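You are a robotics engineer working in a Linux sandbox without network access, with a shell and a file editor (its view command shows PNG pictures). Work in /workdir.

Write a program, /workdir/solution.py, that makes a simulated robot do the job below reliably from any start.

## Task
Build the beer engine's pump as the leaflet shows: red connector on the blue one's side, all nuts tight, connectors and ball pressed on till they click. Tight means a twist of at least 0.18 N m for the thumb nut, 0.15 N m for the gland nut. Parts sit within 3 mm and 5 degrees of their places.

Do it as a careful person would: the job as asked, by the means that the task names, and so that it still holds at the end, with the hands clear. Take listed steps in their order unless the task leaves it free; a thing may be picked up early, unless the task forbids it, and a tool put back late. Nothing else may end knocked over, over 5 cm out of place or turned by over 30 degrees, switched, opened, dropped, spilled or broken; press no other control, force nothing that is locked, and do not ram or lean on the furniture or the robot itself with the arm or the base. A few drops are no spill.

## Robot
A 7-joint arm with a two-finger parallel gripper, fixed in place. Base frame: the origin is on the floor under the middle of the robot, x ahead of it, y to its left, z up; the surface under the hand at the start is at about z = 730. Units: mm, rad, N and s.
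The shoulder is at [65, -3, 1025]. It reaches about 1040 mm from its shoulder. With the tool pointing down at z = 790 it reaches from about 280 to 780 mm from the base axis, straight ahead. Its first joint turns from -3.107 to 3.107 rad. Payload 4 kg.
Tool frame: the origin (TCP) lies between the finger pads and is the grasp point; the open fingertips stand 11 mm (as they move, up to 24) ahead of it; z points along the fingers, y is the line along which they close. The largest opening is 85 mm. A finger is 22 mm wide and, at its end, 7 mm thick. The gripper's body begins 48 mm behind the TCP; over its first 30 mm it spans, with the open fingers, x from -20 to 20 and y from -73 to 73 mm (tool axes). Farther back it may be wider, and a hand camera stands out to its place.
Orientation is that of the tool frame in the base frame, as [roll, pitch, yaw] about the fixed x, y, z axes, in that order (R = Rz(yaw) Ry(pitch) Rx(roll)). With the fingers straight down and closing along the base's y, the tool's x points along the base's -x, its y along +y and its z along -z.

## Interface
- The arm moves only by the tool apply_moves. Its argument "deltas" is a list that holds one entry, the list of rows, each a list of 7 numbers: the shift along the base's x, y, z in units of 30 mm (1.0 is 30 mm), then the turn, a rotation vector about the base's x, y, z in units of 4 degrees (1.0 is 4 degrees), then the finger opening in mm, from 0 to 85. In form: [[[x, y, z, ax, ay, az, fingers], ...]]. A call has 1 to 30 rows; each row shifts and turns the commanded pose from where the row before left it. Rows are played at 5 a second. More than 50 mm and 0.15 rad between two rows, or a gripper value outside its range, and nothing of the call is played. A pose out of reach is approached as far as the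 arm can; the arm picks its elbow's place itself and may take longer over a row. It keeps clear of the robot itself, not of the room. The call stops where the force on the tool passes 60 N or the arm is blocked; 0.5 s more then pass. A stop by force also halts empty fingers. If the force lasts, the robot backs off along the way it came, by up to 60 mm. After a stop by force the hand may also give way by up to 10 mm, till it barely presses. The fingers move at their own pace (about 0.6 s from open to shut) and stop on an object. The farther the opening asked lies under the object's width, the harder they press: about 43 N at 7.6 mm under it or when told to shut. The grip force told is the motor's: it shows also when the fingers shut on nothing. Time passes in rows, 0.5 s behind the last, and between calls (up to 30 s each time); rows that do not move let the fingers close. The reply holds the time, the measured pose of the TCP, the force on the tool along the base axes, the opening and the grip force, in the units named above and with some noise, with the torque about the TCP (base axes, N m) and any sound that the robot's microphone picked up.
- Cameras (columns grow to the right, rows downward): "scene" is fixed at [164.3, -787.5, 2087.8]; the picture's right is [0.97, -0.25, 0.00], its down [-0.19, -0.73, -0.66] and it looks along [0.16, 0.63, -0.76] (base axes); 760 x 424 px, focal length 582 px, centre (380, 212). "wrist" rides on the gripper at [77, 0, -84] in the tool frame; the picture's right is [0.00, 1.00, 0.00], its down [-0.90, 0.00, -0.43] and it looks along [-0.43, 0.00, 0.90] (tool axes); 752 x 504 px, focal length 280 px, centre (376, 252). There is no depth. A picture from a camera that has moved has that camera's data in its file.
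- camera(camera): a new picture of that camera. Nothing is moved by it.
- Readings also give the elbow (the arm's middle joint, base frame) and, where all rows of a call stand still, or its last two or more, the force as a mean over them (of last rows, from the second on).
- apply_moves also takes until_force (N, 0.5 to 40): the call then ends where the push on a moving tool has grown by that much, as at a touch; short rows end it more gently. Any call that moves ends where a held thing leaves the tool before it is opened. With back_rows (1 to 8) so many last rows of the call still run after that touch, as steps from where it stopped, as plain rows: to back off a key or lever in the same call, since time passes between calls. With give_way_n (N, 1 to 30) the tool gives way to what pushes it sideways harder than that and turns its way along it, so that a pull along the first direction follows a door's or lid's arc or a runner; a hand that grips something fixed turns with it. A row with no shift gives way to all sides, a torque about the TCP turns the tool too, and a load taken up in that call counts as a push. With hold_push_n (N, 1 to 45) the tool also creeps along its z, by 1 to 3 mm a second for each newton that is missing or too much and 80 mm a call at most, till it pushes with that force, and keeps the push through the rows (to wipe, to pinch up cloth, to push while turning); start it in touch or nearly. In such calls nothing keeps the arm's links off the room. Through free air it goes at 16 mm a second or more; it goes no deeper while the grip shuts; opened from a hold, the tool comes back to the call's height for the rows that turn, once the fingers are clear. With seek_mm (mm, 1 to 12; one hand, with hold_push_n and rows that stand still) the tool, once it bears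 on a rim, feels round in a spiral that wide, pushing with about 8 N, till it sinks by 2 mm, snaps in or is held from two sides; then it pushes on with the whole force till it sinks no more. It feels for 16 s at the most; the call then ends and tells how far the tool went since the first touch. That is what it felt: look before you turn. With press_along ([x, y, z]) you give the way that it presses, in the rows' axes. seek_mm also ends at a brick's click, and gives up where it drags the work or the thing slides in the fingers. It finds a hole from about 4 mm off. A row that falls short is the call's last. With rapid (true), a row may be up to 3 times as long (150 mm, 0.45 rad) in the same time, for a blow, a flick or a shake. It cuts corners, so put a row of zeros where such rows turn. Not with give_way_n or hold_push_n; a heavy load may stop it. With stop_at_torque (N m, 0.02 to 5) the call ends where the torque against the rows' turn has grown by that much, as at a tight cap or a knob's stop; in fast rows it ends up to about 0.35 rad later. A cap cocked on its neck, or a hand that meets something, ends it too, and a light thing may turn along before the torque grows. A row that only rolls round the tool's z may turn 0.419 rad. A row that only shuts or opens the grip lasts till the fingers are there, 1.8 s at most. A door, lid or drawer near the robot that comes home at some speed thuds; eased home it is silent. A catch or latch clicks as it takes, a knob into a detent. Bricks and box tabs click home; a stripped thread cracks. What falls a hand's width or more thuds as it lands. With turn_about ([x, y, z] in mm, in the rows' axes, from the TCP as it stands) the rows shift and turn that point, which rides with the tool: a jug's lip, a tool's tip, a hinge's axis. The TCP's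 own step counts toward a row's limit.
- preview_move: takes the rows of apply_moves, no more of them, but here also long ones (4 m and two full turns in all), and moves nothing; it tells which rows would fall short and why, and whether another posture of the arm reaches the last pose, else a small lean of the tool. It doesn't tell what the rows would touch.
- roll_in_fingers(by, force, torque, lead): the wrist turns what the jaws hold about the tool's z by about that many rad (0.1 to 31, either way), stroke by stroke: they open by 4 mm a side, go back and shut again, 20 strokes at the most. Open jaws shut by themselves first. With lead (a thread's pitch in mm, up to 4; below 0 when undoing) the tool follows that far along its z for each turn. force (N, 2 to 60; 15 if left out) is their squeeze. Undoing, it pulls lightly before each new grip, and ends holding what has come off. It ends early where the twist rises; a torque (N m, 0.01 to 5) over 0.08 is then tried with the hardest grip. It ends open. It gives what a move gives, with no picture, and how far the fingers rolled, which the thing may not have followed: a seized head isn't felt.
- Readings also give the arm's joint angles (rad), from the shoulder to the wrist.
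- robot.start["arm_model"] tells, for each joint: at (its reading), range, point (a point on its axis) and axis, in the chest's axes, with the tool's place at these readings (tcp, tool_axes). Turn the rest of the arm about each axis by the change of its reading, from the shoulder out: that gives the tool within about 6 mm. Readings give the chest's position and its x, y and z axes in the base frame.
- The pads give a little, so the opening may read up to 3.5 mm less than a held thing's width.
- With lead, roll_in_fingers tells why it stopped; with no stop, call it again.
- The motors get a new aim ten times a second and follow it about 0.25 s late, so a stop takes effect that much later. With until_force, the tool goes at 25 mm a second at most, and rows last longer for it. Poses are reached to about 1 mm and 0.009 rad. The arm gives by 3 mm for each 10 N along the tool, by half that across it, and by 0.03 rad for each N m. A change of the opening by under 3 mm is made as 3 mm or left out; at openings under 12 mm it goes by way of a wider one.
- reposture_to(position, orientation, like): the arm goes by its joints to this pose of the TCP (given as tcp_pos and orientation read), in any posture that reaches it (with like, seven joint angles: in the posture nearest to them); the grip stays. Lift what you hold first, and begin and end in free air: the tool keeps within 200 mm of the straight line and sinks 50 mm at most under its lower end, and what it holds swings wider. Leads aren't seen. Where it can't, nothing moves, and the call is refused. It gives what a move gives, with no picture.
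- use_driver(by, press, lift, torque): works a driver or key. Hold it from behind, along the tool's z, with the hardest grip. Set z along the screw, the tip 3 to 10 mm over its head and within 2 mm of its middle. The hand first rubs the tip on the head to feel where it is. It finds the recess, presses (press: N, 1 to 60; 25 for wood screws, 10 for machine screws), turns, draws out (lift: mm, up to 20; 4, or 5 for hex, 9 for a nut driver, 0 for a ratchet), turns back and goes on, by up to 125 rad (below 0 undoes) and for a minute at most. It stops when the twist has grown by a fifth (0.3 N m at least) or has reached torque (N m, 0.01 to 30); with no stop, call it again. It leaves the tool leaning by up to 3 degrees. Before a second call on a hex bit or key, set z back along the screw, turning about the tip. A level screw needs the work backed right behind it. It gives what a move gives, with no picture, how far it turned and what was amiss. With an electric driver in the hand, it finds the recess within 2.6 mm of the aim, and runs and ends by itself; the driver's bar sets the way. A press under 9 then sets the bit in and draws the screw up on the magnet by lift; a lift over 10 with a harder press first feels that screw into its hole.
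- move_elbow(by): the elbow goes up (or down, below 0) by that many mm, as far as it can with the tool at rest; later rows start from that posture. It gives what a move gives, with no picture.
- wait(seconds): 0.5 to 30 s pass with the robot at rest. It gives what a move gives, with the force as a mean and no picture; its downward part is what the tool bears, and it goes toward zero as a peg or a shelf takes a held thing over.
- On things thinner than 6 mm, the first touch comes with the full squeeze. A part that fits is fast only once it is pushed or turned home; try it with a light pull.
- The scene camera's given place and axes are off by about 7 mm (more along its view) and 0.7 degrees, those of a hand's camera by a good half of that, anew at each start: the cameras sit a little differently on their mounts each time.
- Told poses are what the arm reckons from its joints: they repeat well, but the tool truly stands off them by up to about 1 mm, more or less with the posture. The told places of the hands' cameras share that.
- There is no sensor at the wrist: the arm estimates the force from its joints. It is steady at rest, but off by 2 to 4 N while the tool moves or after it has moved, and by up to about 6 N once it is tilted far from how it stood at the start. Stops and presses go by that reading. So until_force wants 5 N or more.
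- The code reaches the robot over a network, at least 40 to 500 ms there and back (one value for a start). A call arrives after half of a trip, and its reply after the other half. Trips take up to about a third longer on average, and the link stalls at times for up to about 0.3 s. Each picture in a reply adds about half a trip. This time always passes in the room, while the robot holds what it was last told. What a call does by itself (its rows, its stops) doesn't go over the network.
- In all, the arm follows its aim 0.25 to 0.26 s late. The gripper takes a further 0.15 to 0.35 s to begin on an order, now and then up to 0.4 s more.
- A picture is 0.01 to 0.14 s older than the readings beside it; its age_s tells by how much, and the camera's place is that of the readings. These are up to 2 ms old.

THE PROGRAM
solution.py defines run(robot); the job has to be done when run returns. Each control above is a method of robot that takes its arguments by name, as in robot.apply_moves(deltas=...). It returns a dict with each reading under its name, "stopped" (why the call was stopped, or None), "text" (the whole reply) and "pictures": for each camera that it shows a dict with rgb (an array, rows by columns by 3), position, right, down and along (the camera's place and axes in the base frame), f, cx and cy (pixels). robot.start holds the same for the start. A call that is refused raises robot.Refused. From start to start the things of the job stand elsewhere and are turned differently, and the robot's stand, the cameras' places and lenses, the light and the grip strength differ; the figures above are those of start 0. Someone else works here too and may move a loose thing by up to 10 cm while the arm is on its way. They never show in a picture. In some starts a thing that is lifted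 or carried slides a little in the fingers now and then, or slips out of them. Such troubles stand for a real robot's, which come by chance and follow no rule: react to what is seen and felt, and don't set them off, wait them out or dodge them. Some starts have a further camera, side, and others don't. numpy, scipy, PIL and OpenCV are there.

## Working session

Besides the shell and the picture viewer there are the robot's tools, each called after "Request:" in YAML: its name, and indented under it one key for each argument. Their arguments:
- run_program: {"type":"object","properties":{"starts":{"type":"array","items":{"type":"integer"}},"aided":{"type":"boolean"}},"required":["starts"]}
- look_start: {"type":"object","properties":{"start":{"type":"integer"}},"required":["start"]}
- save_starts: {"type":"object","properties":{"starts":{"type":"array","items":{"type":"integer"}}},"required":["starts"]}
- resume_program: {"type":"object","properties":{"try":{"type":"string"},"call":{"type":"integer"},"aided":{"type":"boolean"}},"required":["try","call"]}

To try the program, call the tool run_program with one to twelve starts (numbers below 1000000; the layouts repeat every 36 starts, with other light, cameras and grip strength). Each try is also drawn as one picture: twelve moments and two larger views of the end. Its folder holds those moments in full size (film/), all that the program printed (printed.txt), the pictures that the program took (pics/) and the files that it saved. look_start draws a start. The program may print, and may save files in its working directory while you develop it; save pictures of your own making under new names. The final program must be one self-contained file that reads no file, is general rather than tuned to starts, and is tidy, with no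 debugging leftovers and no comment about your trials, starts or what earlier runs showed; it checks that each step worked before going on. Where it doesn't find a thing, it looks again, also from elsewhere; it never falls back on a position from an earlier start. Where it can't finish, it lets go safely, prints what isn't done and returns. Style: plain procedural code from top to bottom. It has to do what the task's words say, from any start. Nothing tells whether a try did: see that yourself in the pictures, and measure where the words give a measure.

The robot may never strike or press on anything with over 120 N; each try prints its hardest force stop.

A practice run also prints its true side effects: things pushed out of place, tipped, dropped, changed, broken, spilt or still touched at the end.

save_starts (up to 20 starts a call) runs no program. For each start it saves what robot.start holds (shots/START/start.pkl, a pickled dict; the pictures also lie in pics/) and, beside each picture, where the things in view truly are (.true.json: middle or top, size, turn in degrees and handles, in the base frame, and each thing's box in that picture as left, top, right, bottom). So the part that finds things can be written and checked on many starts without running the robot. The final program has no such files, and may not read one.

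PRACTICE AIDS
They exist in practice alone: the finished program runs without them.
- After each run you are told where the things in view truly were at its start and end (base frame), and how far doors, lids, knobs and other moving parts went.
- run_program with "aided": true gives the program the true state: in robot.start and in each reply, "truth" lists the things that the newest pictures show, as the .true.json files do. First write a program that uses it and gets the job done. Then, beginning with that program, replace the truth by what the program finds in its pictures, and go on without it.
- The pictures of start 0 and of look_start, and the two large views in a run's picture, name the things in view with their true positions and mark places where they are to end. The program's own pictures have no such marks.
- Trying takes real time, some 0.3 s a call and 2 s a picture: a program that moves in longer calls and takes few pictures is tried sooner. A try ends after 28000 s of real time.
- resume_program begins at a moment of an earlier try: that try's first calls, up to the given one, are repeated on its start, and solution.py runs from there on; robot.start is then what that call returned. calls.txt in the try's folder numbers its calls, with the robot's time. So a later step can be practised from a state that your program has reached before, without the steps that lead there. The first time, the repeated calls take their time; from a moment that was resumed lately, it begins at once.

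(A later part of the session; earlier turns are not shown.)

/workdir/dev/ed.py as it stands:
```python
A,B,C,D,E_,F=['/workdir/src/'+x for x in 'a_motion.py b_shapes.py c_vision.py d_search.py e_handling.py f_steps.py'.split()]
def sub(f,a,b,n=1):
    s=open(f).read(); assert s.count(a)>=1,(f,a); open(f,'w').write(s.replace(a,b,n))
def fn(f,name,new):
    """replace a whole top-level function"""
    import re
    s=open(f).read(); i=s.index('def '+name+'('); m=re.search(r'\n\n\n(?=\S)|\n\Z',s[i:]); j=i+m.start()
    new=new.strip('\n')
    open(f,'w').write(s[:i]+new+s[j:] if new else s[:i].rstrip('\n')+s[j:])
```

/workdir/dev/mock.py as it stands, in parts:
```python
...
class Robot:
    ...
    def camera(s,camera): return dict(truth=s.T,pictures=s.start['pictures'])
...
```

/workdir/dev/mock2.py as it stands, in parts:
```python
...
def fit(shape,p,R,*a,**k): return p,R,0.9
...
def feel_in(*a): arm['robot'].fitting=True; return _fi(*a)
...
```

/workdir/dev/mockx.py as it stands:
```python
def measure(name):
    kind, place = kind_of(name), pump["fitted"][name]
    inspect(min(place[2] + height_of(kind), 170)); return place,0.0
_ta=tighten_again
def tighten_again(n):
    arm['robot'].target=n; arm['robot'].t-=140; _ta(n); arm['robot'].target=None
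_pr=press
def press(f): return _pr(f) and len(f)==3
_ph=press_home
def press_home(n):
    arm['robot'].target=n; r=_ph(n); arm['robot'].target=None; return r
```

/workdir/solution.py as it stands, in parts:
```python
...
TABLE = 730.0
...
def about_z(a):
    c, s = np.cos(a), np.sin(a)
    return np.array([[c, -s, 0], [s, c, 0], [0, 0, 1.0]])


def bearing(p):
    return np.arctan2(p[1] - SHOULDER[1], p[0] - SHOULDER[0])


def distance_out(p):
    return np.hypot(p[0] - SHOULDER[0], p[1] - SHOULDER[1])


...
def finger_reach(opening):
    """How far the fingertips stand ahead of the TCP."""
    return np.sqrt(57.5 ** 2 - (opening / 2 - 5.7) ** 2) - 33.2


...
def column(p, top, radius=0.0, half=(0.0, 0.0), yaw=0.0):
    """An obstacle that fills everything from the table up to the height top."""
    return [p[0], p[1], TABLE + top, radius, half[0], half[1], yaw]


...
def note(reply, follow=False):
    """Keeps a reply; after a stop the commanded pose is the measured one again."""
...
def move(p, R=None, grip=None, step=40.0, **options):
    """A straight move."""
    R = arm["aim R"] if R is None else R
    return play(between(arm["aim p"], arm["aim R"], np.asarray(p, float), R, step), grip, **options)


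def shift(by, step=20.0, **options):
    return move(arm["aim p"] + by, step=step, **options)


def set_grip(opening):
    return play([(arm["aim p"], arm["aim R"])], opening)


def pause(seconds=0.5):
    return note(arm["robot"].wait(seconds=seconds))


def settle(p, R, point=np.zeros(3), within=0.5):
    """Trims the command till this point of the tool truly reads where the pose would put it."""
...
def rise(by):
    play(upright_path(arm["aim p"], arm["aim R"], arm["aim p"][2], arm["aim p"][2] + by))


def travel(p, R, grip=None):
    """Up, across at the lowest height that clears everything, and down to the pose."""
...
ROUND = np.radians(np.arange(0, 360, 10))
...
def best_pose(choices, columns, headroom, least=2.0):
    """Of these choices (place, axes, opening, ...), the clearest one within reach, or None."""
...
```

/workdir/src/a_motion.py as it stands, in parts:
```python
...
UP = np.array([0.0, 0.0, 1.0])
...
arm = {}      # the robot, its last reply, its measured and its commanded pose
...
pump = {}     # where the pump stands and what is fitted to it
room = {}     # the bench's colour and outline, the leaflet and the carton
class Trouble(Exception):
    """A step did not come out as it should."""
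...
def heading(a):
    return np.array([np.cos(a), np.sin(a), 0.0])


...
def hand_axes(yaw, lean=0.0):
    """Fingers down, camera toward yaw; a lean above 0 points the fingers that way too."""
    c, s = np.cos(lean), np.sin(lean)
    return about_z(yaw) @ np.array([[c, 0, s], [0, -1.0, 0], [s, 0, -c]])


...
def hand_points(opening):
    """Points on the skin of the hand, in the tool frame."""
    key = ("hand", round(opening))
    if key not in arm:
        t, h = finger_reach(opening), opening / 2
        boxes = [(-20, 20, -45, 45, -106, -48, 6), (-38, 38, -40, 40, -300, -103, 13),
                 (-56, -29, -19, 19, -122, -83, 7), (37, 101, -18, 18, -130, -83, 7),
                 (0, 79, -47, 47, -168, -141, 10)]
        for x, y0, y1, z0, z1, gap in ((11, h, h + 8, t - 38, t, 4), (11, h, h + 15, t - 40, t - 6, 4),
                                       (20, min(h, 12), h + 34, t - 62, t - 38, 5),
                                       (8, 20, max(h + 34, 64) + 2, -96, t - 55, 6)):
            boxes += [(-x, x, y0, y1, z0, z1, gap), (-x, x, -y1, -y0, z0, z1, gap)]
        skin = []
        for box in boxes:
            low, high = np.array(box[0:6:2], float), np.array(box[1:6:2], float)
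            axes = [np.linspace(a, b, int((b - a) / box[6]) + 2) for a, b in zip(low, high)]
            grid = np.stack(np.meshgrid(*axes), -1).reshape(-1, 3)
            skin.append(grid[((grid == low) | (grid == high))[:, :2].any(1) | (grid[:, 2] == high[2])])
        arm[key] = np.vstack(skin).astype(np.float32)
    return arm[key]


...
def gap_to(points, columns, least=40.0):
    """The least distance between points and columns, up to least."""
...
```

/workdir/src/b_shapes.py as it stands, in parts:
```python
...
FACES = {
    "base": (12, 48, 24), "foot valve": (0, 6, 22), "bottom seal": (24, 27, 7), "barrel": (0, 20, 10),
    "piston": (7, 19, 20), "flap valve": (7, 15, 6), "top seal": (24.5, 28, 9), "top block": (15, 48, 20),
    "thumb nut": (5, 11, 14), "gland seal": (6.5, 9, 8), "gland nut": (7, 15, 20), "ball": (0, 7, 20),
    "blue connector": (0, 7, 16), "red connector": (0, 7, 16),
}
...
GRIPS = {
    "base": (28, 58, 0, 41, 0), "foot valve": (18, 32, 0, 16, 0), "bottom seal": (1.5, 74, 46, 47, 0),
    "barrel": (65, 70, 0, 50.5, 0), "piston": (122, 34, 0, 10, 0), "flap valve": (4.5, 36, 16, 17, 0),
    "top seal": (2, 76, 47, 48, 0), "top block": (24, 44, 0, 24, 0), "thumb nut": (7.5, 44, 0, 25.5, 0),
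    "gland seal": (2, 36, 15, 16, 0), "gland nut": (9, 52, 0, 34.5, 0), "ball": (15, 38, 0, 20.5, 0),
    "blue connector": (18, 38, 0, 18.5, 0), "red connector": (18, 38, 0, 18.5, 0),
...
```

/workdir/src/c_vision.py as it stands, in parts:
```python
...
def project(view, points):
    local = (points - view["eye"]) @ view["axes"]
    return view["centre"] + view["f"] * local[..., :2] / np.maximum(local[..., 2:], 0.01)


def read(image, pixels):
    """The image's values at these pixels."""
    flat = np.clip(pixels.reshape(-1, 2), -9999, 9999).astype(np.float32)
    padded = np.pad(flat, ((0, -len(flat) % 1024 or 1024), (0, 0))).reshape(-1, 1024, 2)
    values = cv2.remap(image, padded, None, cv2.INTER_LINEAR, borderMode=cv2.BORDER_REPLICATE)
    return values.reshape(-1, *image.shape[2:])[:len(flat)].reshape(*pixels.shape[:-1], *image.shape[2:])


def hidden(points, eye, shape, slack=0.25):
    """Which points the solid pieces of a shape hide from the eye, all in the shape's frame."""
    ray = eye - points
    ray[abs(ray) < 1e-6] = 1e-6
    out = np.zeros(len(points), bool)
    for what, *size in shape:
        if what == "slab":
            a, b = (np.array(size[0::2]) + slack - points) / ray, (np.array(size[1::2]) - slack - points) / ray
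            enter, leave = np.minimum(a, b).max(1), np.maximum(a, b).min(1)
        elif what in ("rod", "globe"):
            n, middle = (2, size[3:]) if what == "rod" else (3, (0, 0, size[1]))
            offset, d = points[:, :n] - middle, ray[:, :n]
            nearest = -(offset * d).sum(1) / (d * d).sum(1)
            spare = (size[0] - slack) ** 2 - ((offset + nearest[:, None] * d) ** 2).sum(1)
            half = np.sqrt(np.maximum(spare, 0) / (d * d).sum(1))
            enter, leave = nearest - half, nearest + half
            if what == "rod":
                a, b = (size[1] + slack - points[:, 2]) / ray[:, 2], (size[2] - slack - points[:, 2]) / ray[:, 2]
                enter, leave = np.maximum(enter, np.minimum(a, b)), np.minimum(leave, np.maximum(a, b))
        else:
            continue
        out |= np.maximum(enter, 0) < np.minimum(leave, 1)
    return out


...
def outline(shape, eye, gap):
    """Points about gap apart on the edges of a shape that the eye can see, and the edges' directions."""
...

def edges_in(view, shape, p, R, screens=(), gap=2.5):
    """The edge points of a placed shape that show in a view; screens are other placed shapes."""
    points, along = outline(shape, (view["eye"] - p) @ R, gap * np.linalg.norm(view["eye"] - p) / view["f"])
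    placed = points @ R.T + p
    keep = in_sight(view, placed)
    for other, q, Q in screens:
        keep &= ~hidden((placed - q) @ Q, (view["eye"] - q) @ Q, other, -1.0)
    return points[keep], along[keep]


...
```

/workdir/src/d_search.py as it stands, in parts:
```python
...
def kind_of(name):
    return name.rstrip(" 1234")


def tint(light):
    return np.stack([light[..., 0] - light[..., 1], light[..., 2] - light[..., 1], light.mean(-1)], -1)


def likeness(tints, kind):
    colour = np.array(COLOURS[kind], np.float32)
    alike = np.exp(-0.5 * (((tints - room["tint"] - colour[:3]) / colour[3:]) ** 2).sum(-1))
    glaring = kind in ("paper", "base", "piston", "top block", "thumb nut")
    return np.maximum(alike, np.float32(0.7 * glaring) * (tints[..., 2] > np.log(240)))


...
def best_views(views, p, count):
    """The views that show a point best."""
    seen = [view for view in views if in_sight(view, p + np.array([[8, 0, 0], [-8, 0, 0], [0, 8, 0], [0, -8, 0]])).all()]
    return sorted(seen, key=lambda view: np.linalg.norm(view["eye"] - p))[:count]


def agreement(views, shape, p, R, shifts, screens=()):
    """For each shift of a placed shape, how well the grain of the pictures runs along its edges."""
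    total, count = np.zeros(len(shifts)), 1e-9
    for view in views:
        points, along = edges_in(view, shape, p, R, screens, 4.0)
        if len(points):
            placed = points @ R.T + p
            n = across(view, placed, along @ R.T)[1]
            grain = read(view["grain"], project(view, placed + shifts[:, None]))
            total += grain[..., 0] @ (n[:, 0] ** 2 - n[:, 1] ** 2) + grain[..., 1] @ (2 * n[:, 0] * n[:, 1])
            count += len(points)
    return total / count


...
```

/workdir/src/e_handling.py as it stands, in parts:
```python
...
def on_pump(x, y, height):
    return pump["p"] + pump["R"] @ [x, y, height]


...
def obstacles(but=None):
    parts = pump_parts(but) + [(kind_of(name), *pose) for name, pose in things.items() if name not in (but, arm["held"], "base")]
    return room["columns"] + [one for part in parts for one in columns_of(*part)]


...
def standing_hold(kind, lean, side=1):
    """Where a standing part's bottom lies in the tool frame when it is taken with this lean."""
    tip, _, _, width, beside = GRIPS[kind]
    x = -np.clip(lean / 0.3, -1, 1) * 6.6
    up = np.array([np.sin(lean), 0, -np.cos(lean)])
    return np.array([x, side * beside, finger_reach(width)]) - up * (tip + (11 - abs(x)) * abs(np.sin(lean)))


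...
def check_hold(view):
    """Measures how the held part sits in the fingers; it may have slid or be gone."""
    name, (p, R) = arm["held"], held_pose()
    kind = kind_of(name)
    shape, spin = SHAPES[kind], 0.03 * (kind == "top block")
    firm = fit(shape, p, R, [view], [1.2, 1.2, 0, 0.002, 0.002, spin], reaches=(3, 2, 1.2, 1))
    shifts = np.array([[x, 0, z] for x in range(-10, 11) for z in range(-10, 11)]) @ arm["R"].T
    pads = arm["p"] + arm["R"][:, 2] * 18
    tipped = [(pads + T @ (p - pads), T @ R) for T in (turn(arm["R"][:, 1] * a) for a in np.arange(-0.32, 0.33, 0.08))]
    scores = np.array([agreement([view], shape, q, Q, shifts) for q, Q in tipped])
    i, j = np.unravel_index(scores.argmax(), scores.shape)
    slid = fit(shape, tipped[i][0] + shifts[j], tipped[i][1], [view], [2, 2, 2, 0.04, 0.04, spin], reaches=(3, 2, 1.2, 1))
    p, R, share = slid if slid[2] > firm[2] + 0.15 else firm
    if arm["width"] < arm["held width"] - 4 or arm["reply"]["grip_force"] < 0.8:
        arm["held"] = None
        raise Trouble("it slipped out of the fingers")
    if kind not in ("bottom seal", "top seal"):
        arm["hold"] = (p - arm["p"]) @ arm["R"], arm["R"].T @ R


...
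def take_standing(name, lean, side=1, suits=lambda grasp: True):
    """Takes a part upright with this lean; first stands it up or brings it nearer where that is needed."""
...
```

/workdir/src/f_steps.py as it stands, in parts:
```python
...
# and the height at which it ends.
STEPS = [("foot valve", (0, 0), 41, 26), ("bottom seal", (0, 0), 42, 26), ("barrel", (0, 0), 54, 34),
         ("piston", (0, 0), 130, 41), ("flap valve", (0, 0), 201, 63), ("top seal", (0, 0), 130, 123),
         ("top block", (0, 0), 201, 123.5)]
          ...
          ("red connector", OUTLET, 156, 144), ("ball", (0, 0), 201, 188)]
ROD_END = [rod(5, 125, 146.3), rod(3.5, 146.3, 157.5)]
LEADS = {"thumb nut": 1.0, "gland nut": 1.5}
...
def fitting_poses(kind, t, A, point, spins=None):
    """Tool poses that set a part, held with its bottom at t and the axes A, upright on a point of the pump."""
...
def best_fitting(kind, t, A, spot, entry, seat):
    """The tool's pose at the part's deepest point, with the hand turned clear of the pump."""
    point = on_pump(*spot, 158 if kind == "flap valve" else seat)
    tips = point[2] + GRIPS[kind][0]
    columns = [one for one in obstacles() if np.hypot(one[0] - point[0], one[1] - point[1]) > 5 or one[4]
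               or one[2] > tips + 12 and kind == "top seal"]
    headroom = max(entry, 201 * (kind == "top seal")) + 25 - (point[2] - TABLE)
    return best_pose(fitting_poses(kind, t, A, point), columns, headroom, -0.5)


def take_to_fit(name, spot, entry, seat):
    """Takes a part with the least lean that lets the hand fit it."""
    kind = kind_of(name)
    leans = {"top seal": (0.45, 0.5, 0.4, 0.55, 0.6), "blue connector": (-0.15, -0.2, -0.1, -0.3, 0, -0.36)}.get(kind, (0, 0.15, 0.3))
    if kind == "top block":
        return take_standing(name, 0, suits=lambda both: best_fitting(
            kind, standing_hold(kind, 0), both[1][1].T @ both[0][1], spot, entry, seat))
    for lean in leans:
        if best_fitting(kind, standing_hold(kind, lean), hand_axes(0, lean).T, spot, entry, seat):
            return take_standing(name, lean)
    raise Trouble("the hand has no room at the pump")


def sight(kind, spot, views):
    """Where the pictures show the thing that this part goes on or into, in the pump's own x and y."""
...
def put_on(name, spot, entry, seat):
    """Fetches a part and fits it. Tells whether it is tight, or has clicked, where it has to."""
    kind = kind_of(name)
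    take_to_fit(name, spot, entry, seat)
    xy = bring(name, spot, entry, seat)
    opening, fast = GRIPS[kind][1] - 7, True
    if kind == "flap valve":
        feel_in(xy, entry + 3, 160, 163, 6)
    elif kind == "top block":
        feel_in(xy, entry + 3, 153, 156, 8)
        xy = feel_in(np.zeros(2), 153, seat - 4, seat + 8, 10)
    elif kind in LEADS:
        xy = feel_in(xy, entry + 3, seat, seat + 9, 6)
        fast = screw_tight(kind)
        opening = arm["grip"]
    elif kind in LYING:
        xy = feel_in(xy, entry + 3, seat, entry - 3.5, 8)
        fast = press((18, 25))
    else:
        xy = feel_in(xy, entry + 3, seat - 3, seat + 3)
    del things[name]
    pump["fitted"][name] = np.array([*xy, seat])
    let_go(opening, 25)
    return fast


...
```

View /tmp/a.png

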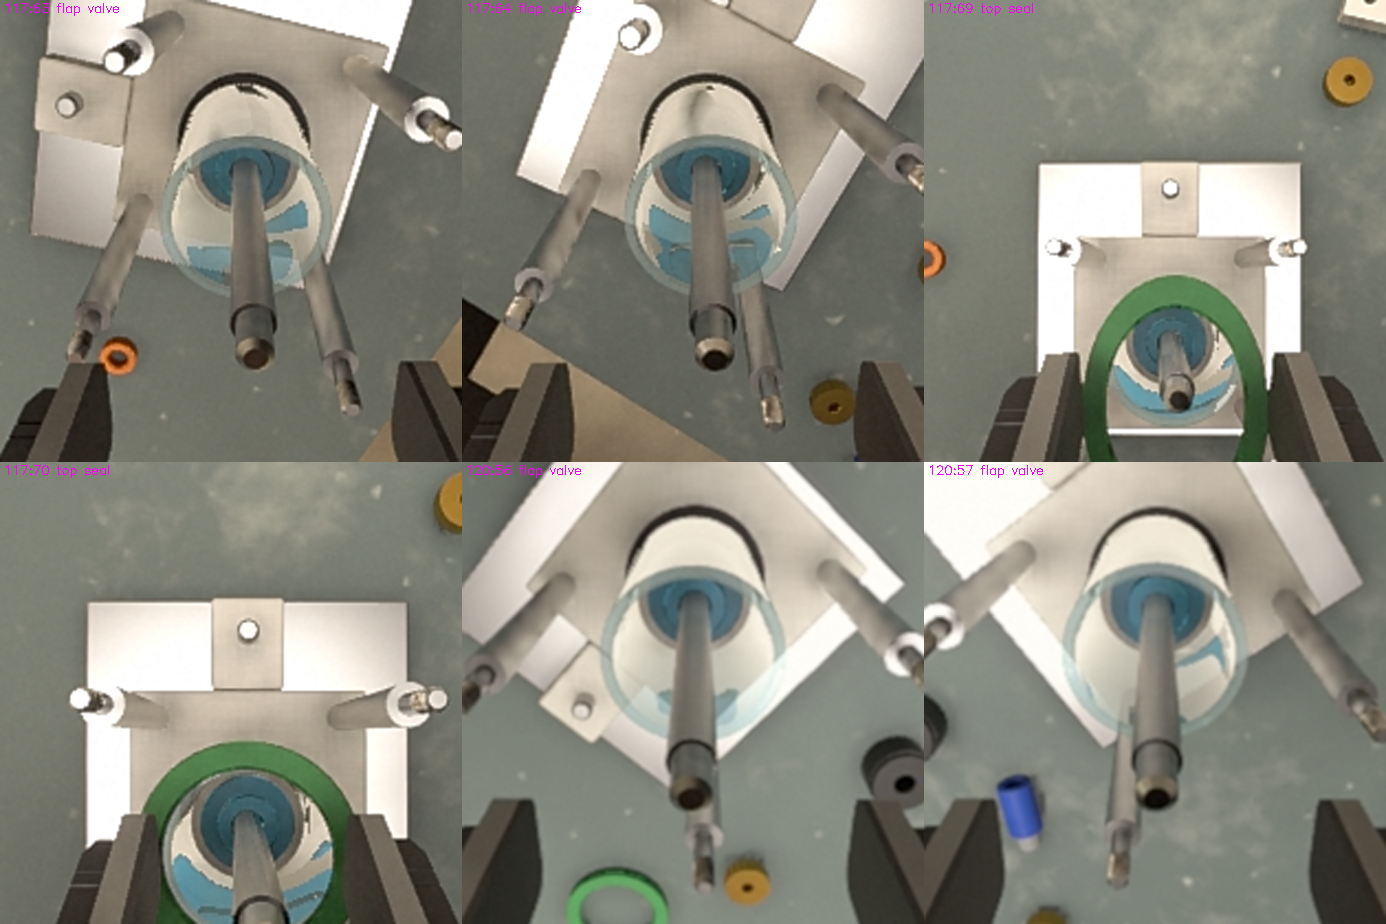

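```bash
cd /workdir && cat > /tmp/e.py <<'EOF'
exec(open('/workdir/dev/ed.py').read())
sub(A,"""((11, h, h + 8, t - 38, t, 4), (11, h, h + 15, t - 40, t - 6, 4),""","""((11, h, h + 7.5, t - 38, t, 4), (8, h, h + 14, t - 40, t - 3, 4),""")
sub(B,'"bottom seal": (1.5, 74, 46, 47, 0)','"bottom seal": (2, 22, 0, 9, 25)')
sub(B,'"top seal": (2, 76, 47, 48, 0)','"top seal": (3, 22, 0, 8, 26)')
sub(C,'''        elif what in ("rod", "globe"):
''','''        elif what == "glass" and slack < 0:
            mouth = points[:, :2] + ray[:, :2] * ((size[2] - points[:, 2]) / ray[:, 2])[:, None]
            through = (np.linalg.norm(mouth, axis=1) < size[0] - 4) & (np.linalg.norm(points[:, :2], axis=1) < size[0] - 3)
            out |= hidden(points, eye, [("rod", *size)], 0.25) & ~through
            continue
        elif what in ("rod", "globe"):
''')
sub(C,'"""Which points the solid pieces of a shape hide from the eye, all in the shape\'s frame."""','"""Which points a shape hides from the eye, all in its frame. Glass hides only other things (slack below 0)."""')
fn(D,'paint','''
def paint(views, kind, p, R, screens=()):
    """How well the pictures show a part's colour at this pose."""
    inner, outer, height = FACES[kind]
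    points = np.array([r * heading(a) + UP * height for a in np.arange(0, 6.28, 0.3) for r in np.linspace(inner, outer, 3)])
    points = points @ R.T + p
    shares = []
    for view in views:
        seen = points[in_sight(view, points, screens)]
        if len(seen) > 8:
            shares.append(likeness(tint(read(view["light"], project(view, seen))), kind).mean())
    return np.mean(shares) if shares else 0.0
''')
fn(C,'in_sight','''
def in_sight(view, points, screens=()):
    """Which points lie in the picture, not under the fingers' outline and not behind the screens (placed shapes)."""
    keep = read(view["clear"], project(view, points)) > 0.5
    for shape, p, R in screens:
        keep &= ~hidden((points - p) @ R, (view["eye"] - p) @ R, shape, -1.0)
    return keep
''')
fn(C,'edges_in','''
def edges_in(view, shape, p, R, screens=(), gap=2.5):
    """The edge points of a placed shape that show in a view, and the edges' directions."""
    points, along = outline(shape, (view["eye"] - p) @ R, gap * np.linalg.norm(view["eye"] - p) / view["f"])
    keep = in_sight(view, points @ R.T + p, screens)
    return points[keep], along[keep]
''')
sub(E_,'''    if kind not in ("bottom seal", "top seal"):
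        arm["hold"] = (p - arm["p"]) @ arm["R"], arm["R"].T @ R''','''    arm["hold"] = (p - arm["p"]) @ arm["R"], arm["R"].T @ R''')
sub(E_,'''    firm = fit(shape, p, R, [view], [1.2, 1.2, 0, 0.002, 0.002, spin], reaches=(3, 2, 1.2, 1))
''','''    give, sag = (3, 0.03) if GRIPS[kind][4] else (1.2, 0.002)
    firm = fit(shape, p, R, [view], [give, give, 0, sag, sag, spin], reaches=(2.5 * give, 3, 2, 1.2, 1))
''')
sub(E_,"    x = -np.clip(lean / 0.3, -1, 1) * 6.6\n","    x = -np.clip(lean / 0.3, -1, 1) * (8.5 if beside else 6.6)\n")
sub(F,'''ROD_END =''','''# The heights from which some parts fall into place, since the fingers cannot follow them.
DROPS = {"bottom seal": 48, "flap valve": 160, "top seal": 127.5}
ROD_END =''')
sub(F,'("bottom seal", (0, 0), 42, 26)','("bottom seal", (0, 0), 53, 26)')
sub(F,'''on_pump(*spot, 158 if kind == "flap valve" else seat)''','''on_pump(*spot, DROPS.get(kind, seat))''')
fn(F,'take_to_fit','''
def take_to_fit(name, spot, entry, seat):
    """Takes a part with the least lean that lets the hand fit it."""
    kind = kind_of(name)
    leans = {"top seal": (0.6, 0.65, 0.7, 0.55, 0.78), "blue connector": (-0.15, -0.2, -0.1, -0.3, 0, -0.36)}
    if kind == "top block":
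        return take_standing(name, 0, suits=lambda both: best_fitting(
            kind, standing_hold(kind, 0), both[1][1].T @ both[0][1], spot, entry, seat))
    for lean in leans.get(kind, (0, 0.15, 0.3)):
        for side in (1, -1):
            if best_fitting(kind, standing_hold(kind, lean, side), hand_axes(0, lean).T, spot, entry, seat):
                return take_standing(name, lean, side)
    raise Trouble("the hand has no room at the pump")
''')
sub(F,'''    if kind == "flap valve":
        feel_in(xy, entry + 3, 160, 163, 6)
''','''    if kind in DROPS:
        feel_in(xy, entry + 3, DROPS[kind], DROPS[kind] + 2, 6)
''')
EOF
python3 /tmp/e.py; cat dev/mk.sh; cat dev/mock2.py | head -120
```

```text
cd /workdir; export OMP_NUM_THREADS=1 OPENBLAS_NUM_THREADS=1; (timeout 550 python3 dev/mock2.py $(seq 0 2 35) > /tmp/o0 2>&1 & timeout 550 python3 dev/mock2.py $(seq 1 2 35) > /tmp/o1 2>&1; wait); cat /tmp/o0 /tmp/o1 | sed "s/ connector//g; s/thumb nut/tn/g; s/'//g" | grep -v "fitted 16" | grep -v "^     \[\]   !flip" | cut -c1-200 | head -${1:-60}; cat /tmp/o0 /tmp/o1 | grep -c "fitted 16"
"""Kinematic stand-in with faked vision."""
exec(open('/workdir/dev/vt.py').read())
import traceback
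G=globals()
def world(st):
    room.clear(); things.clear(); pump.clear()
    if os.path.exists(f'/workdir/dev/world{st}.pkl'):
        r,t,p=pickle.load(open(f'/workdir/dev/world{st}.pkl','rb')); room.update(r); things.update(t); pump.update(p)
    else:
        T={}
        for f in glob.glob(f'/workdir/shots/{st}/pics/*.true.json'):
            for t in json.load(open(f))['things']: T[t['name'],tuple(t['centre'])]=t
        n=0; room['columns']=[]
        for t in T.values():
            k=NAME.get(t['name'],t['name']); p,R=truepose(t)
            if k=='thumb nut': n+=1; k+=f' {n}'
            if k=='base': pump['p'],pump['R']=p,R
            else: things[k]=p,R
        P=np.array([p[:2]+70*heading(a)[:2] for p,R in things.values() for a in ROUND]+[pump['p'][:2]+150*heading(a)[:2] for a in ROUND],np.float32)
        room['outline']=cv2.boxPoints(cv2.minAreaRect(P)); pump['fitted']={}; arm['held']=None
        rng=np.random.default_rng(st)
        for s in STEPS:
            while s[0] not in things:
                q=np.array([*rng.uniform([0,-500],[1000,900]),TABLE])
                if cv2.pointPolygonTest(room['outline'],(q[0],q[1]),True)>70 and gap_to(q[None],obstacles())>35 and distance_out(q)<900:
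                    things[s[0]]=resting(kind_of(s[0]),q,rng.uniform(0,6.3),kind_of(s[0]) in LYING)
    room['kept free']=[]; pump['fitted']={}; pump['views']=[]
class Robot:
    class Refused(Exception): pass
    def __init__(s,st):
        s.start=pickle.load(open(f'/workdir/shots/{st}/start.pkl','rb')); s.p=np.array(s.start['tcp_pos']); s.R=Rotation.from_euler('xyz',s.start['orientation']).as_matrix(); s.w=85; s.t=0; s.block=0; s.pics=0; s.calls=0; s.q=None; s.target=None
    def rep(s,text=''):
        q,d=joints_for(s.p,s.R); s.calls+=1
        return dict(s.start,time=s.t,tcp_pos=list(s.p),orientation=list(Rotation.from_matrix(s.R).as_euler('xyz')),gripper_width=max(s.w,s.block),**{'joint angles':list(q)},elbow=[0,0,2000],text=text,stopped=None,grip_force=5)
    def apply_moves(s,deltas,**k):
        assert 1<=len(deltas[0])<=30
        for r in deltas[0]:
            assert np.linalg.norm(r[:3])*30<=50 and np.radians(np.linalg.norm(r[3:6])*4)<=.15 and 0<=r[6]<=85,r
            s.p=s.p+np.array(r[:3])*30; s.R=Rotation.from_rotvec(np.radians(r[3:6])*4).as_matrix()@s.R; s.w=r[6]; s.t+=max(.2,np.linalg.norm(r[:3])*30/25*('until_force' in k))
            q,d=joints_for(s.p,s.R)
            if d>FULL_STRETCH+6 or d<255 or abs(q[5])>2.08: say('  !reach %.0f q6 %.2f'%(d,q[5]))
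            if s.q is not None and abs(q[6]+q[4]*np.cos(q[5])-s.q[6]-s.q[4]*np.cos(s.q[5]))>1: say('  !flip',s.q,q)
            s.q=q
            if COLL:
                P=hand_points(max(s.w,s.block))[::2]@s.R.T+s.p; g=gap_to(P,obstacles(s.target),5)
                if g<-0.6 and not s.fitting or P[:,2].min()<TABLE: say('  !gap %.1f z %.1f'%(g,P[:,2].min()-TABLE))
        s.t+=.7; return s.rep('heard' if 'hold_push_n' in k else '')
    def wait(s,seconds): s.t+=seconds; return s.rep()
    def move_elbow(s,by): return s.rep()
    def roll_in_fingers(s,**k): s.t+=150; s.w=max(s.w,s.block)+8; return s.rep('twist')
    def reposture_to(s,position,orientation,like): say('  reposture'); s.q=None; s.p=np.array(position); s.R=Rotation.from_euler('xyz',orientation).as_matrix(); return s.rep()
last=[None]
def say(*a):
    k=(a[0][:6],cur[0])
    if k!=last[0]: print('   ',cur[0],[f.name for f in traceback.extract_stack()[3:-2] if f.name not in('w','play','move','shift')],*a)
    last[0]=k
cur=[''];COLL=True
def look(): arm['robot'].pics+=1
def confirm(name,views): return True
def check_hold(view): pass
def refit_pump(views,slack=4): return 0.0
def sight(kind,spot,views): return np.array(spot,float)
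def fit(shape,p,R,*a,**k): return p,R,0.9
def survey(): world(ST); rise(60); move(polar(.5,450,1090),hand_axes(.5))
_take=take
def take(name,choose):
    r=arm['robot']
    def ch():
        g=choose()
        if g is not None: r.block=g[3]; r.target=name
        return g
    r.fitting=False; ok=_take(name,ch); takes.append(name) if ok else 0; return ok
_let=let_go
def let_go(*a): _let(*a); arm['robot'].block=0; arm['robot'].target=None; arm['robot'].fitting=False
_fp=do_step
def do_step(*s):
    cur[0]=s[0]
    return _fp(*s)
_fi=feel_in
def feel_in(*a): arm['robot'].fitting=True; return _fi(*a)
if os.path.exists('/workdir/dev/mockx.py'): exec(open('/workdir/dev/mockx.py').read())
for ST in map(int,sys.argv[1:]):
    r=Robot(ST); r.fitting=False; t=time.time(); takes=[]; cur[0]=''
    try: run(r)
    except Exception: traceback.print_exc(file=sys.stdout)
    print(ST,'robot %.0f s, pics %d, calls %d, cpu %.0f, fitted %d'%(r.t,r.pics,r.calls,time.time()-t,len(pump['fitted'])),'extra:',{n:takes.count(n)-1 for n in set(takes) if takes.count(n)>1 or n=='base'},flush=True)
```

```bash
cd /workdir && cat dev/mockx.py; bash dev/mk.sh 40
```

```text
def measure(name):
    kind, place = kind_of(name), pump["fitted"][name]
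    inspect(min(place[2] + height_of(kind), 170)); return place,0.0
_ta=tighten_again
def tighten_again(n):
    arm['robot'].target=n; arm['robot'].t-=140; _ta(n); arm['robot'].target=None
_pr=press
def press(f): return _pr(f) and len(f)==3
_ph=press_home
def press_home(n):
    arm['robot'].target=n; r=_ph(n); arm['robot'].target=None; return r
top seal: the hand has no room at the pump
top seal: the hand has no room at the pump
top seal: the hand has no room at the pump
0 robot 165 s, pics 33, calls 89, cpu 2, fitted 5 extra: {}
top seal: the hand has no room at the pump
top seal: the hand has no room at the pump
top seal: the hand has no room at the pump
2 robot 202 s, pics 40, calls 114, cpu 4, fitted 5 extra: {base: 0, barrel: 1}
top seal: the hand has no room at the pump
top seal: the hand has no room at the pump
top seal: the hand has no room at the pump
4 robot 206 s, pics 40, calls 116, cpu 5, fitted 5 extra: {base: 0}
top seal: the hand has no room at the pump
top seal: the hand has no room at the pump
top seal: the hand has no room at the pump
6 robot 165 s, pics 33, calls 90, cpu 2, fitted 5 extra: {}
top seal: the hand has no room at the pump
top seal: the hand has no room at the pump
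top seal: the hand has no room at the pump
8 robot 188 s, pics 36, calls 104, cpu 2, fitted 5 extra: {}
top seal: the hand has no room at the pump
top seal: the hand has no room at the pump
top seal: the hand has no room at the pump
10 robot 166 s, pics 33, calls 89, cpu 2, fitted 5 extra: {}
top seal: the hand has no room at the pump
top seal: the hand has no room at the pump
top seal: the hand has no room at the pump
12 robot 209 s, pics 39, calls 116, cpu 2, fitted 5 extra: {piston: 1, bottom seal: 1}
top seal: the hand has no room at the pump
top seal: the hand has no room at the pump
top seal: the hand has no room at the pump
14 robot 166 s, pics 33, calls 90, cpu 2, fitted 5 extra: {}
top seal: the hand has no room at the pump
top seal: the hand has no room at the pump
top seal: the hand has no room at the pump
16 robot 199 s, pics 39, calls 115, cpu 2, fitted 5 extra: {piston: 1, barrel: 1}
top seal: the hand has no room at the pump
top seal: the hand has no room at the pump
top seal: the hand has no room at the pump
18 robot 183 s, pics 36, calls 102, cpu 2, fitted 5 extra: {piston: 1}
0
```

```bash
cd /workdir && cat > /tmp/t.py <<'EOF'
exec(open('/workdir/dev/vt.py').read())
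pump.update(p=np.array([500,200,730.]),R=np.eye(3),fitted={n:np.array([*s,z]) for n,s,_,z in STEPS[:5]}); room['columns']=[]; arm['held']=None
cols=obstacles()
kind='top seal'
for lean in (0.45,.6,.7,.8,.9,1.0):
    t=standing_hold(kind,lean,1); A=hand_axes(0,lean).T
    point=on_pump(0,0,127.5)
    out=[]
    for p,R,o in fitting_poses(kind,t,A,point)[:9]:
        P=hand_points(o)@R.T+p
        rod_=[c for c in cols if np.hypot(c[0]-500,c[1]-200)<5 and c[2]>point[2]+15]
        studs=[c for c in cols if np.hypot(c[0]-500,c[1]-200)>5]
        out.append('%.1f/%.1f'%(gap_to(P,rod_),gap_to(P,studs)))
    print(lean,out)
EOF
python3 /tmp/t.py
```

```text
0.45 ['-3.8/11.2', '-3.8/5.0', '-3.8/4.1', '-3.8/4.9', '-3.8/3.8', '-3.8/3.8', '-3.8/4.4', '-3.8/8.2', '-3.8/11.5']
0.6 ['-4.2/5.4', '-4.2/-0.0', '-4.2/2.7', '-4.2/4.4', '-4.2/3.6', '-4.2/4.3', '-4.2/4.8', '-4.2/9.8', '-4.2/10.7']
0.7 ['-2.5/1.3', '-2.5/-0.9', '-2.5/2.3', '-2.5/4.4', '-2.5/3.5', '-2.5/4.6', '-2.5/5.4', '-2.5/10.9', '-2.5/6.0']
0.8 ['-0.8/-0.7', '-0.8/-1.0', '-0.8/1.1', '-0.8/4.4', '-0.8/3.4', '-0.8/4.9', '-0.8/6.1', '-0.8/6.3', '-0.8/1.6']
0.9 ['-0.8/-1.0', '-0.8/-0.8', '-0.8/1.0', '-0.8/2.2', '-0.8/2.8', '-0.8/2.8', '-0.8/2.2', '-0.8/3.4', '-0.8/-0.7']
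1.0 ['-0.8/-0.4', '-0.8/-1.3', '-0.8/1.0', '-0.8/-1.9', '-0.8/-0.6', '-0.8/-0.6', '-0.8/-1.8', '-0.8/2.7', '-0.8/-1.7']
```

```bash
cd /workdir && cat > dev/x2.py <<'EOF'
def run(robot):
    arm.update(robot=robot, held=None, grip=85.0, trim=np.zeros(6)); pump["fitted"] = {}; room.update({"columns": [], "kept free": []})
    note(robot.start, True)
    T = {t['name']: t for t in robot.start['truth']}
    base = np.array(T['pump base']['centre']); room['columns'] = [column(base, 160, 110)]
    for n, t in T.items():
        if n in ('piston', 'pump barrel'): room['columns'].append(column(t['centre'], 160, 30))
    for n in ('bottom seal', 'top seal'):
        if n not in T or distance_out(T[n]['centre']) > 700: continue
        c = np.array([*T[n]['centre'][:2], TABLE]); R = hand_axes(bearing(c))
        p = c + UP * (finger_reach(16) + 2.5)
        travel(p + UP * 200, R, 13); travel(p + UP * 25, R, 13); move(p + UP * 3, step=8, until_force=10); settle(p + UP * 3, R); shift(-UP * 3)
        out = [n, arm['width']]
        for w in (20, 25, 30, 36):
            set_grip(w); r = pause(); out.append((w, arm['width'], r['grip_force'], round(float(r['wrist_force'][2]))))
        shift(UP * 30, step=8); r = robot.camera(camera='wrist'); out += [(t['centre'], t['tilt']) for t in r['truth'] if t['name'] == n] + [arm['p'].round(1).tolist()]
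        shift(UP * 100, step=40); shift(-UP * 100, step=40); r = robot.camera(camera='wrist'); out += [arm['width']] + [(t['centre'], t['tilt']) for t in r['truth'] if t['name'] == n]
        shift(-UP * 20, step=8); set_grip(13); shift(UP * 60); r = robot.camera(camera='wrist'); out += [(t['centre'], t['tilt']) for t in r['truth'] if t['name'] == n]
        rise(150)
        print(out)
EOF
cat src/[a-f]_*.py dev/x2.py > solution.py
```

```text
(no output)
```

Request:
run_program:
  starts: [0,1]
  aided: true

```text
start 0: the program ran to its end; ended at 69 s after 50 calls; force stops 0; side effects: none; picture: runs/019_start0/film.png
truly, at the start (base frame, mm): pump base middle [454.0, 313.0, 808.0], turned -45.0 degrees; foot valve middle [163.0, 487.0, 743.0], turned 89.0 degrees; bottom seal middle [322.0, 201.0, 734.0], turned 8.0 degrees; pump barrel middle [240.0, 554.0, 777.0], turned -149.0 degrees; piston middle [326.0, 431.0, 810.0], turned 6.0 degrees; top seal middle [233.0, 381.0, 734.0], turned -171.0 degrees; top block middle [661.0, 226.0, 747.0], turned -14.0 degrees; gland seal middle [827.0, 154.0, 734.0], turned -123.0 degrees; thumb nut middle [374.0, 118.0, 737.0], turned 51.0 degrees; thumb nut middle [538.0, 190.0, 737.0], turned 18.0 degrees; thumb nut middle [634.0, 41.0, 737.0], turned -98.0 degrees; thumb nut middle [541.0, 59.0, 737.0], turned 58.0 degrees; gland nut middle [565.0, -24.0, 741.0], turned -83.0 degrees; rod ball middle [590.0, 108.0, 739.0], turned -22.0 degrees; inlet connector middle [470.0, 67.0, 739.0], turned 133.0 degrees; outlet connector middle [850.0, 89.0, 739.0], turned 123.0 degrees
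truly, at the end (base frame, mm): pump base middle [454.0, 313.0, 808.0], turned -45.0 degrees; foot valve middle [163.0, 487.0, 743.0], turned 89.0 degrees; bottom seal middle [321.0, 201.0, 734.0], turned 10.0 degrees; pump barrel middle [240.0, 554.0, 777.0], turned -149.0 degrees; piston middle [326.0, 431.0, 810.0], turned 6.0 degrees; flap valve middle [7.0, 503.0, 736.0], turned -142.0 degrees; top seal middle [233.0, 381.0, 734.0], turned -172.0 degrees; top block middle [661.0, 226.0, 747.0], turned -14.0 degrees; gland seal middle [827.0, 154.0, 734.0], turned -123.0 degrees; thumb nut middle [374.0, 118.0, 737.0], turned 51.0 degrees; thumb nut middle [538.0, 190.0, 737.0], turned 18.0 degrees; thumb nut middle [634.0, 41.0, 737.0], turned -98.0 degrees; thumb nut middle [541.0, 59.0, 737.0], turned 58.0 degrees; gland nut middle [565.0, -24.0, 741.0], turned -83.0 degrees; rod ball middle [590.0, 108.0, 739.0], turned -22.0 degrees; inlet connector middle [470.0, 67.0, 739.0], turned 133.0 degrees
['bottom seal', 13.7, (20, 19.6, 0.1, -1), (25, 24.5, 0.1, 0), (30, 30.4, 0.0, -1), (36, 37.3, 0.0, 0), ([322.0, 201.0, 765.0], 0), [322.5, 201.1, 787.5], 37.3, ([322.0, 201.0, 764.0], 0), ([321.0, 201.0, 734.0], 0)]
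['top seal', 12.8, (20, 19.6, 0.0, 3), (25, 24.8, 0.1, 3), (30, 29.5, 0.0, 2), (36, 37.3, 0.0, 2), ([233.0, 381.0, 765.0], 0), [233.2, 381.2, 787.0], 37.3, ([233.0, 381.0, 765.0], 0), ([233.0, 381.0, 734.0], 0)]

start 1: the program ran to its end; ended at 69 s after 50 calls; force stops 0; side effects: none; picture: runs/019_start1/film.png
truly, at the start (base frame, mm): pump base middle [343.0, 310.0, 808.0], turned 136.0 degrees; foot valve middle [425.0, 386.0, 743.0], turned -149.0 degrees; bottom seal middle [37.0, 542.0, 734.0], turned 17.0 degrees; pump barrel middle [191.0, 566.0, 777.0], turned 42.0 degrees; piston middle [91.0, 616.0, 810.0], turned 85.0 degrees; flap valve middle [112.0, 421.0, 736.0], turned -109.0 degrees; top seal middle [443.0, 457.0, 734.0], turned 31.0 degrees; top block middle [678.0, 299.0, 747.0], turned -36.0 degrees; gland seal middle [330.0, 523.0, 734.0], turned -104.0 degrees; thumb nut middle [539.0, 47.0, 737.0], turned -151.0 degrees; thumb nut middle [787.0, 148.0, 737.0], turned 140.0 degrees; thumb nut middle [527.0, 232.0, 737.0], turned -133.0 degrees; thumb nut middle [478.0, 88.0, 737.0], turned 137.0 degrees; gland nut middle [201.0, 375.0, 741.0], turned 65.0 degrees; rod ball middle [563.0, -20.0, 739.0], turned -102.0 degrees; inlet connector middle [578.0, 382.0, 739.0], turned -118.0 degrees
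truly, at the end (base frame, mm): pump base middle [343.0, 310.0, 808.0], turned 136.0 degrees; foot valve middle [425.0, 386.0, 743.0], turned -149.0 degrees; bottom seal middle [37.0, 543.0, 734.0], turned 17.0 degrees; pump barrel middle [191.0, 566.0, 777.0], turned 42.0 degrees; piston middle [91.0, 616.0, 810.0], turned 85.0 degrees; flap valve middle [112.0, 421.0, 736.0], turned -109.0 degrees; top seal middle [445.0, 459.0, 734.0], turned 31.0 degrees; top block middle [678.0, 299.0, 747.0], turned -36.0 degrees; gland seal middle [330.0, 523.0, 734.0], turned -104.0 degrees; thumb nut middle [539.0, 47.0, 737.0], turned -151.0 degrees; thumb nut middle [527.0, 232.0, 737.0], turned -133.0 degrees; thumb nut middle [478.0, 88.0, 737.0], turned 137.0 degrees; gland nut middle [201.0, 375.0, 741.0], turned 65.0 degrees; rod ball middle [563.0, -20.0, 739.0], turned -102.0 degrees; inlet connector middle [578.0, 382.0, 739.0], turned -118.0 degrees; outlet connector middle [657.0, 111.0, 739.0], turned -176.0 degrees
['bottom seal', 13.7, (20, 20.4, 0.0, 0), (25, 24.8, 0.1, 0), (30, 29.6, 0.0, 0), (36, 37.2, 0.1, 0), ([37.0, 542.0, 765.0], 1), [36.4, 542.0, 787.0], 37.2, ([37.0, 542.0, 765.0], 1), ([37.0, 543.0, 734.0], 0)]
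['top seal', 12.8, (20, 19.9, 0.0, -1), (25, 24.4, 0.0, -1), (30, 31.3, 0.0, -1), (36, 38.0, 0.0, -1), ([442.0, 457.0, 766.0], 3), [442.7, 457.6, 787.2], 38.0, ([443.0, 457.0, 766.0], 3), ([445.0, 459.0, 734.0], 0)]
```

```bash
cd /workdir && ls runs/019_start0/pics/ | head -20; python3 - <<'EOF'
import cv2,glob,numpy as np
ims=[]
for r in ('019_start0','019_start1'):
    f=sorted(x for x in glob.glob(f'/workdir/runs/{r}/pics/*wrist.png') if '/000' not in x)
    ims.append(np.hstack([cv2.resize(cv2.imread(f[i])[210:420,260:490],None,fx=2,fy=2,interpolation=cv2.INTER_CUBIC) for i in (1,4,5)]))
cv2.imwrite('/tmp/a.png',np.vstack(ims))
EOF
```

```text
000_scene.json
000_scene.png
000_wrist.json
000_wrist.png
022_wrist.json
022_wrist.png
026_wrist.json
026_wrist.png
031_wrist.json
031_wrist.png
052_wrist.json
052_wrist.png
055_wrist.json
055_wrist.png
060_wrist.json
060_wrist.png
```

View /tmp/a.png

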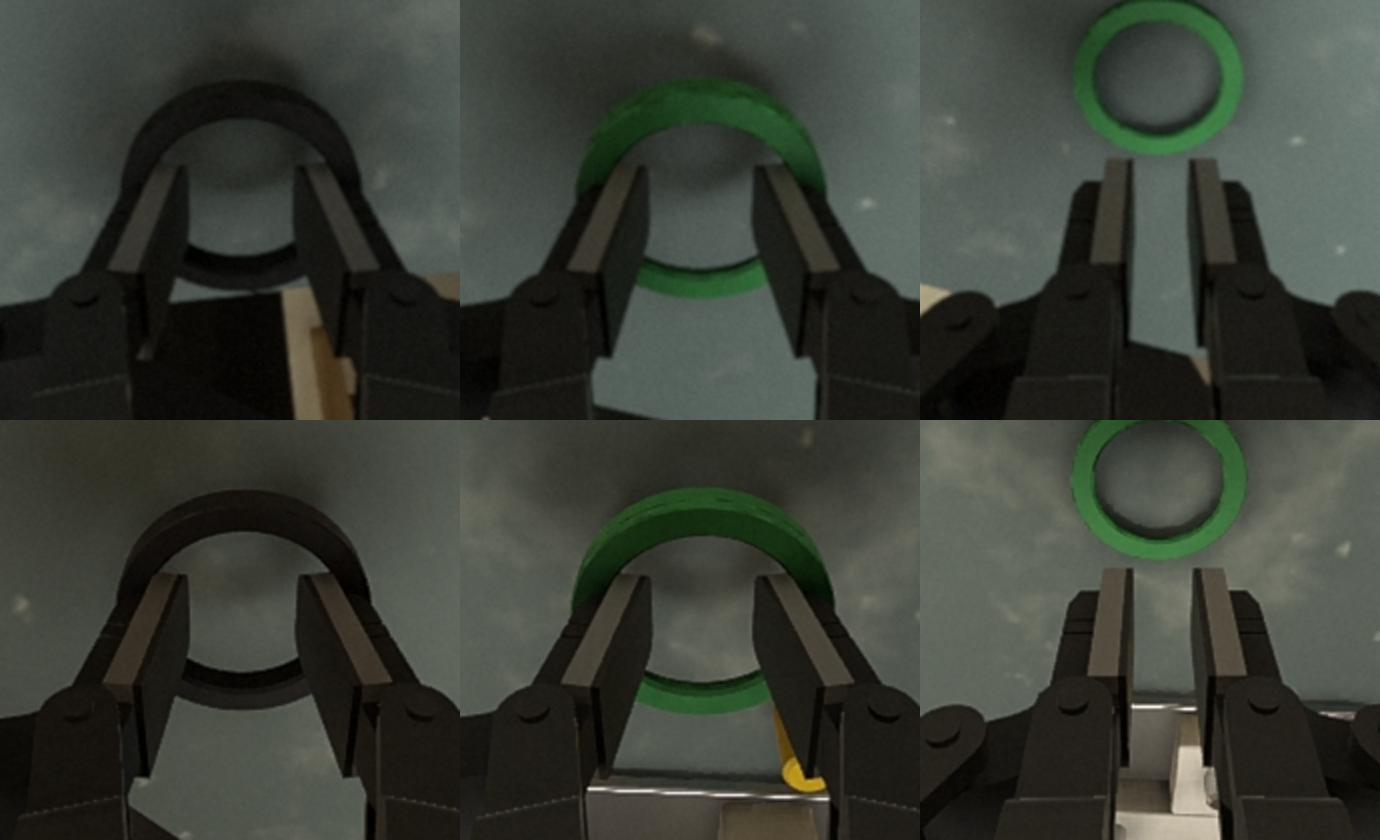

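```bash
cd /workdir && cat > dev/x2.py <<'EOF'
def run(robot):
    arm.update(robot=robot, held=None, grip=85.0, trim=np.zeros(6)); pump["fitted"] = {}; room.update({"columns": [], "kept free": []})
    note(robot.start, True)
    T = {t['name']: t for t in robot.start['truth']}
    base = np.array(T['pump base']['centre']); room['columns'] = [column(base, 160, 110)]
    for n, t in T.items():
        if n in ('piston', 'pump barrel'): room['columns'].append(column(t['centre'], 160, 30))
    def tr(n):
        r = robot.camera(camera='wrist'); x = [t for t in r['truth'] if t['name'] == n]
        if not x: return None
        T[n] = x[0]; return (np.round(np.array(x[0]['centre']) - arm['p'] - arm['R'][:, 2] * 23).astype(int).tolist(), x[0]['tilt'])
    for n in ('bottom seal', 'top seal'):
      for lean, cmd in ((0, 29), (0, 33), (0.3, 33), (0.6, 36), (0.85, 36)):
        c = np.array([*T[n]['centre'][:2], TABLE])
        x = -np.clip(lean / 0.3, -1, 1) * 6.6; up = np.array([np.sin(lean), 0, -np.cos(lean)])
        t = np.array([x, 0, finger_reach(24)]) - up * (2 + (11 - abs(x)) * abs(np.sin(lean)))
        g = best_pose([(c - R @ t, R, 36) for R in [hand_axes(y, lean) for y in ROUND]], room['columns'], 100)
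        if g is None: continue
        p, R, _ = g
        travel(p + UP * 25, R, 14); move(p + UP * 3, step=8, until_force=10); settle(p + UP * 3, R); shift(-UP * 3)
        set_grip(cmd); pause(); out = [n, lean, cmd, arm['width']]
        shift(UP * 30, step=8); out.append(tr(n))
        shift(UP * 70, step=40); move(arm['aim p'], about_z(0.6) @ R); move(arm['aim p'], R); shift(-UP * 70, step=40); pause(20); out.append(tr(n))
        shift(-UP * 29, step=8); set_grip(14); shift(UP * 50); tr(n)
        print(*out)
      rise(150)
EOF
cat src/[a-f]_*.py dev/x2.py > solution.py
```

```text
(no output)
```

Request:
run_program:
  starts: [1]
  aided: true

```text
start 1: the program crashed; ended at 422 s after 185 calls; force stops 0; side effects: none; picture: runs/020_start1/film.png
truly, at the start (base frame, mm): pump base middle [343.0, 310.0, 808.0], turned 136.0 degrees; foot valve middle [425.0, 386.0, 743.0], turned -149.0 degrees; bottom seal middle [37.0, 542.0, 734.0], turned 17.0 degrees; pump barrel middle [191.0, 566.0, 777.0], turned 42.0 degrees; piston middle [91.0, 616.0, 810.0], turned 85.0 degrees; flap valve middle [112.0, 421.0, 736.0], turned -109.0 degrees; top seal middle [443.0, 457.0, 734.0], turned 31.0 degrees; top block middle [678.0, 299.0, 747.0], turned -36.0 degrees; gland seal middle [330.0, 523.0, 734.0], turned -104.0 degrees; thumb nut middle [539.0, 47.0, 737.0], turned -151.0 degrees; thumb nut middle [787.0, 148.0, 737.0], turned 140.0 degrees; thumb nut middle [527.0, 232.0, 737.0], turned -133.0 degrees; thumb nut middle [478.0, 88.0, 737.0], turned 137.0 degrees; gland nut middle [201.0, 375.0, 741.0], turned 65.0 degrees; rod ball middle [563.0, -20.0, 739.0], turned -102.0 degrees; inlet connector middle [578.0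, 382.0, 739.0], turned -118.0 degrees
truly, at the end (base frame, mm): pump base middle [343.0, 310.0, 808.0], turned 136.0 degrees; foot valve middle [425.0, 386.0, 743.0], turned -149.0 degrees; bottom seal middle [37.0, 541.0, 734.0], turned 17.0 degrees; pump barrel middle [191.0, 566.0, 777.0], turned 42.0 degrees; piston middle [91.0, 616.0, 810.0], turned 85.0 degrees; flap valve middle [112.0, 421.0, 736.0], turned -109.0 degrees; top seal middle [439.0, 466.0, 734.0], turned 62.0 degrees; top block middle [678.0, 299.0, 747.0], turned -36.0 degrees; gland seal middle [330.0, 523.0, 734.0], turned -104.0 degrees; thumb nut middle [539.0, 47.0, 737.0], turned -151.0 degrees; thumb nut middle [787.0, 148.0, 737.0], turned 140.0 degrees; thumb nut middle [527.0, 232.0, 737.0], turned -133.0 degrees; thumb nut middle [478.0, 88.0, 737.0], turned 137.0 degrees; gland nut middle [201.0, 375.0, 741.0], turned 65.0 degrees; rod ball middle [563.0, -20.0, 739.0], turned -102.0 degrees; inlet connector middle [578.0, 382.0, 739.0], turned -118.0 degrees
bottom seal 0 29 28.3 ([0, 0, 2], 0) ([0, 1, 2], 1)
bottom seal 0 33 34.0 ([0, 0, 2], 1) ([0, 1, 1], 1)
bottom seal 0.3 33 33.2 ([1, -6, -2], 0) ([1, -7, -2], 0)
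bottom seal 0.6 36 36.8 ([0, -5, -4], 1) ([0, -6, -5], 1)
bottom seal 0.85 36 36.3 ([0, -5, -6], 0) ([0, -5, -7], 0)
top seal 0 29 29.2 ([0, 1, 1], 0) ([0, 0, 1], 0)
top seal 0 33 34.0 ([-1, 2, 2], 3) ([-2, 2, 3], 2)
top seal 0.3 33 32.8 ([-3, 5, -1], 0) ([-3, 5, -2], 0)
top seal 0.6 36 37.2 ([-2, 6, -4], 1) ([-2, 6, -4], 1)
Traceback (most recent call last):
  File "solution.py", line 1554, in run
    travel(p + UP * 25, R, 14); move(p + UP * 3, step=8, until_force=10); settle(p + UP * 3, R); shift(-UP * 3)
    ~~~~~~^^^^^^^^^^^^^^^^^^^^
  File "solution.py", line 295, in travel
    raise Trouble("the arm did not get to a pose")
<run_path>.Trouble: the arm did not get to a pose
```

```bash
cd /workdir && tail -22 runs/020_start1/calls.txt | cut -c1-260
```

```text
163 376.3 s apply_moves
164 377.3 s apply_moves
165 378.2 s apply_moves
166 379.2 s apply_moves
167 380.6 s apply_moves
168 381.8 s wait
169 383.4 s apply_moves
170 383.6 s camera
171 384.9 s apply_moves
172 386.6 s apply_moves
173 388.4 s apply_moves
174 389.5 s apply_moves
175 410.3 s wait
176 410.5 s camera
177 412.2 s apply_moves
178 414.0 s apply_moves
179 415.3 s apply_moves
180 415.6 s camera
181 418.5 s apply_moves
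182 419.7 s apply_moves
183 420.7 s apply_moves
184 422.1 s apply_moves
```

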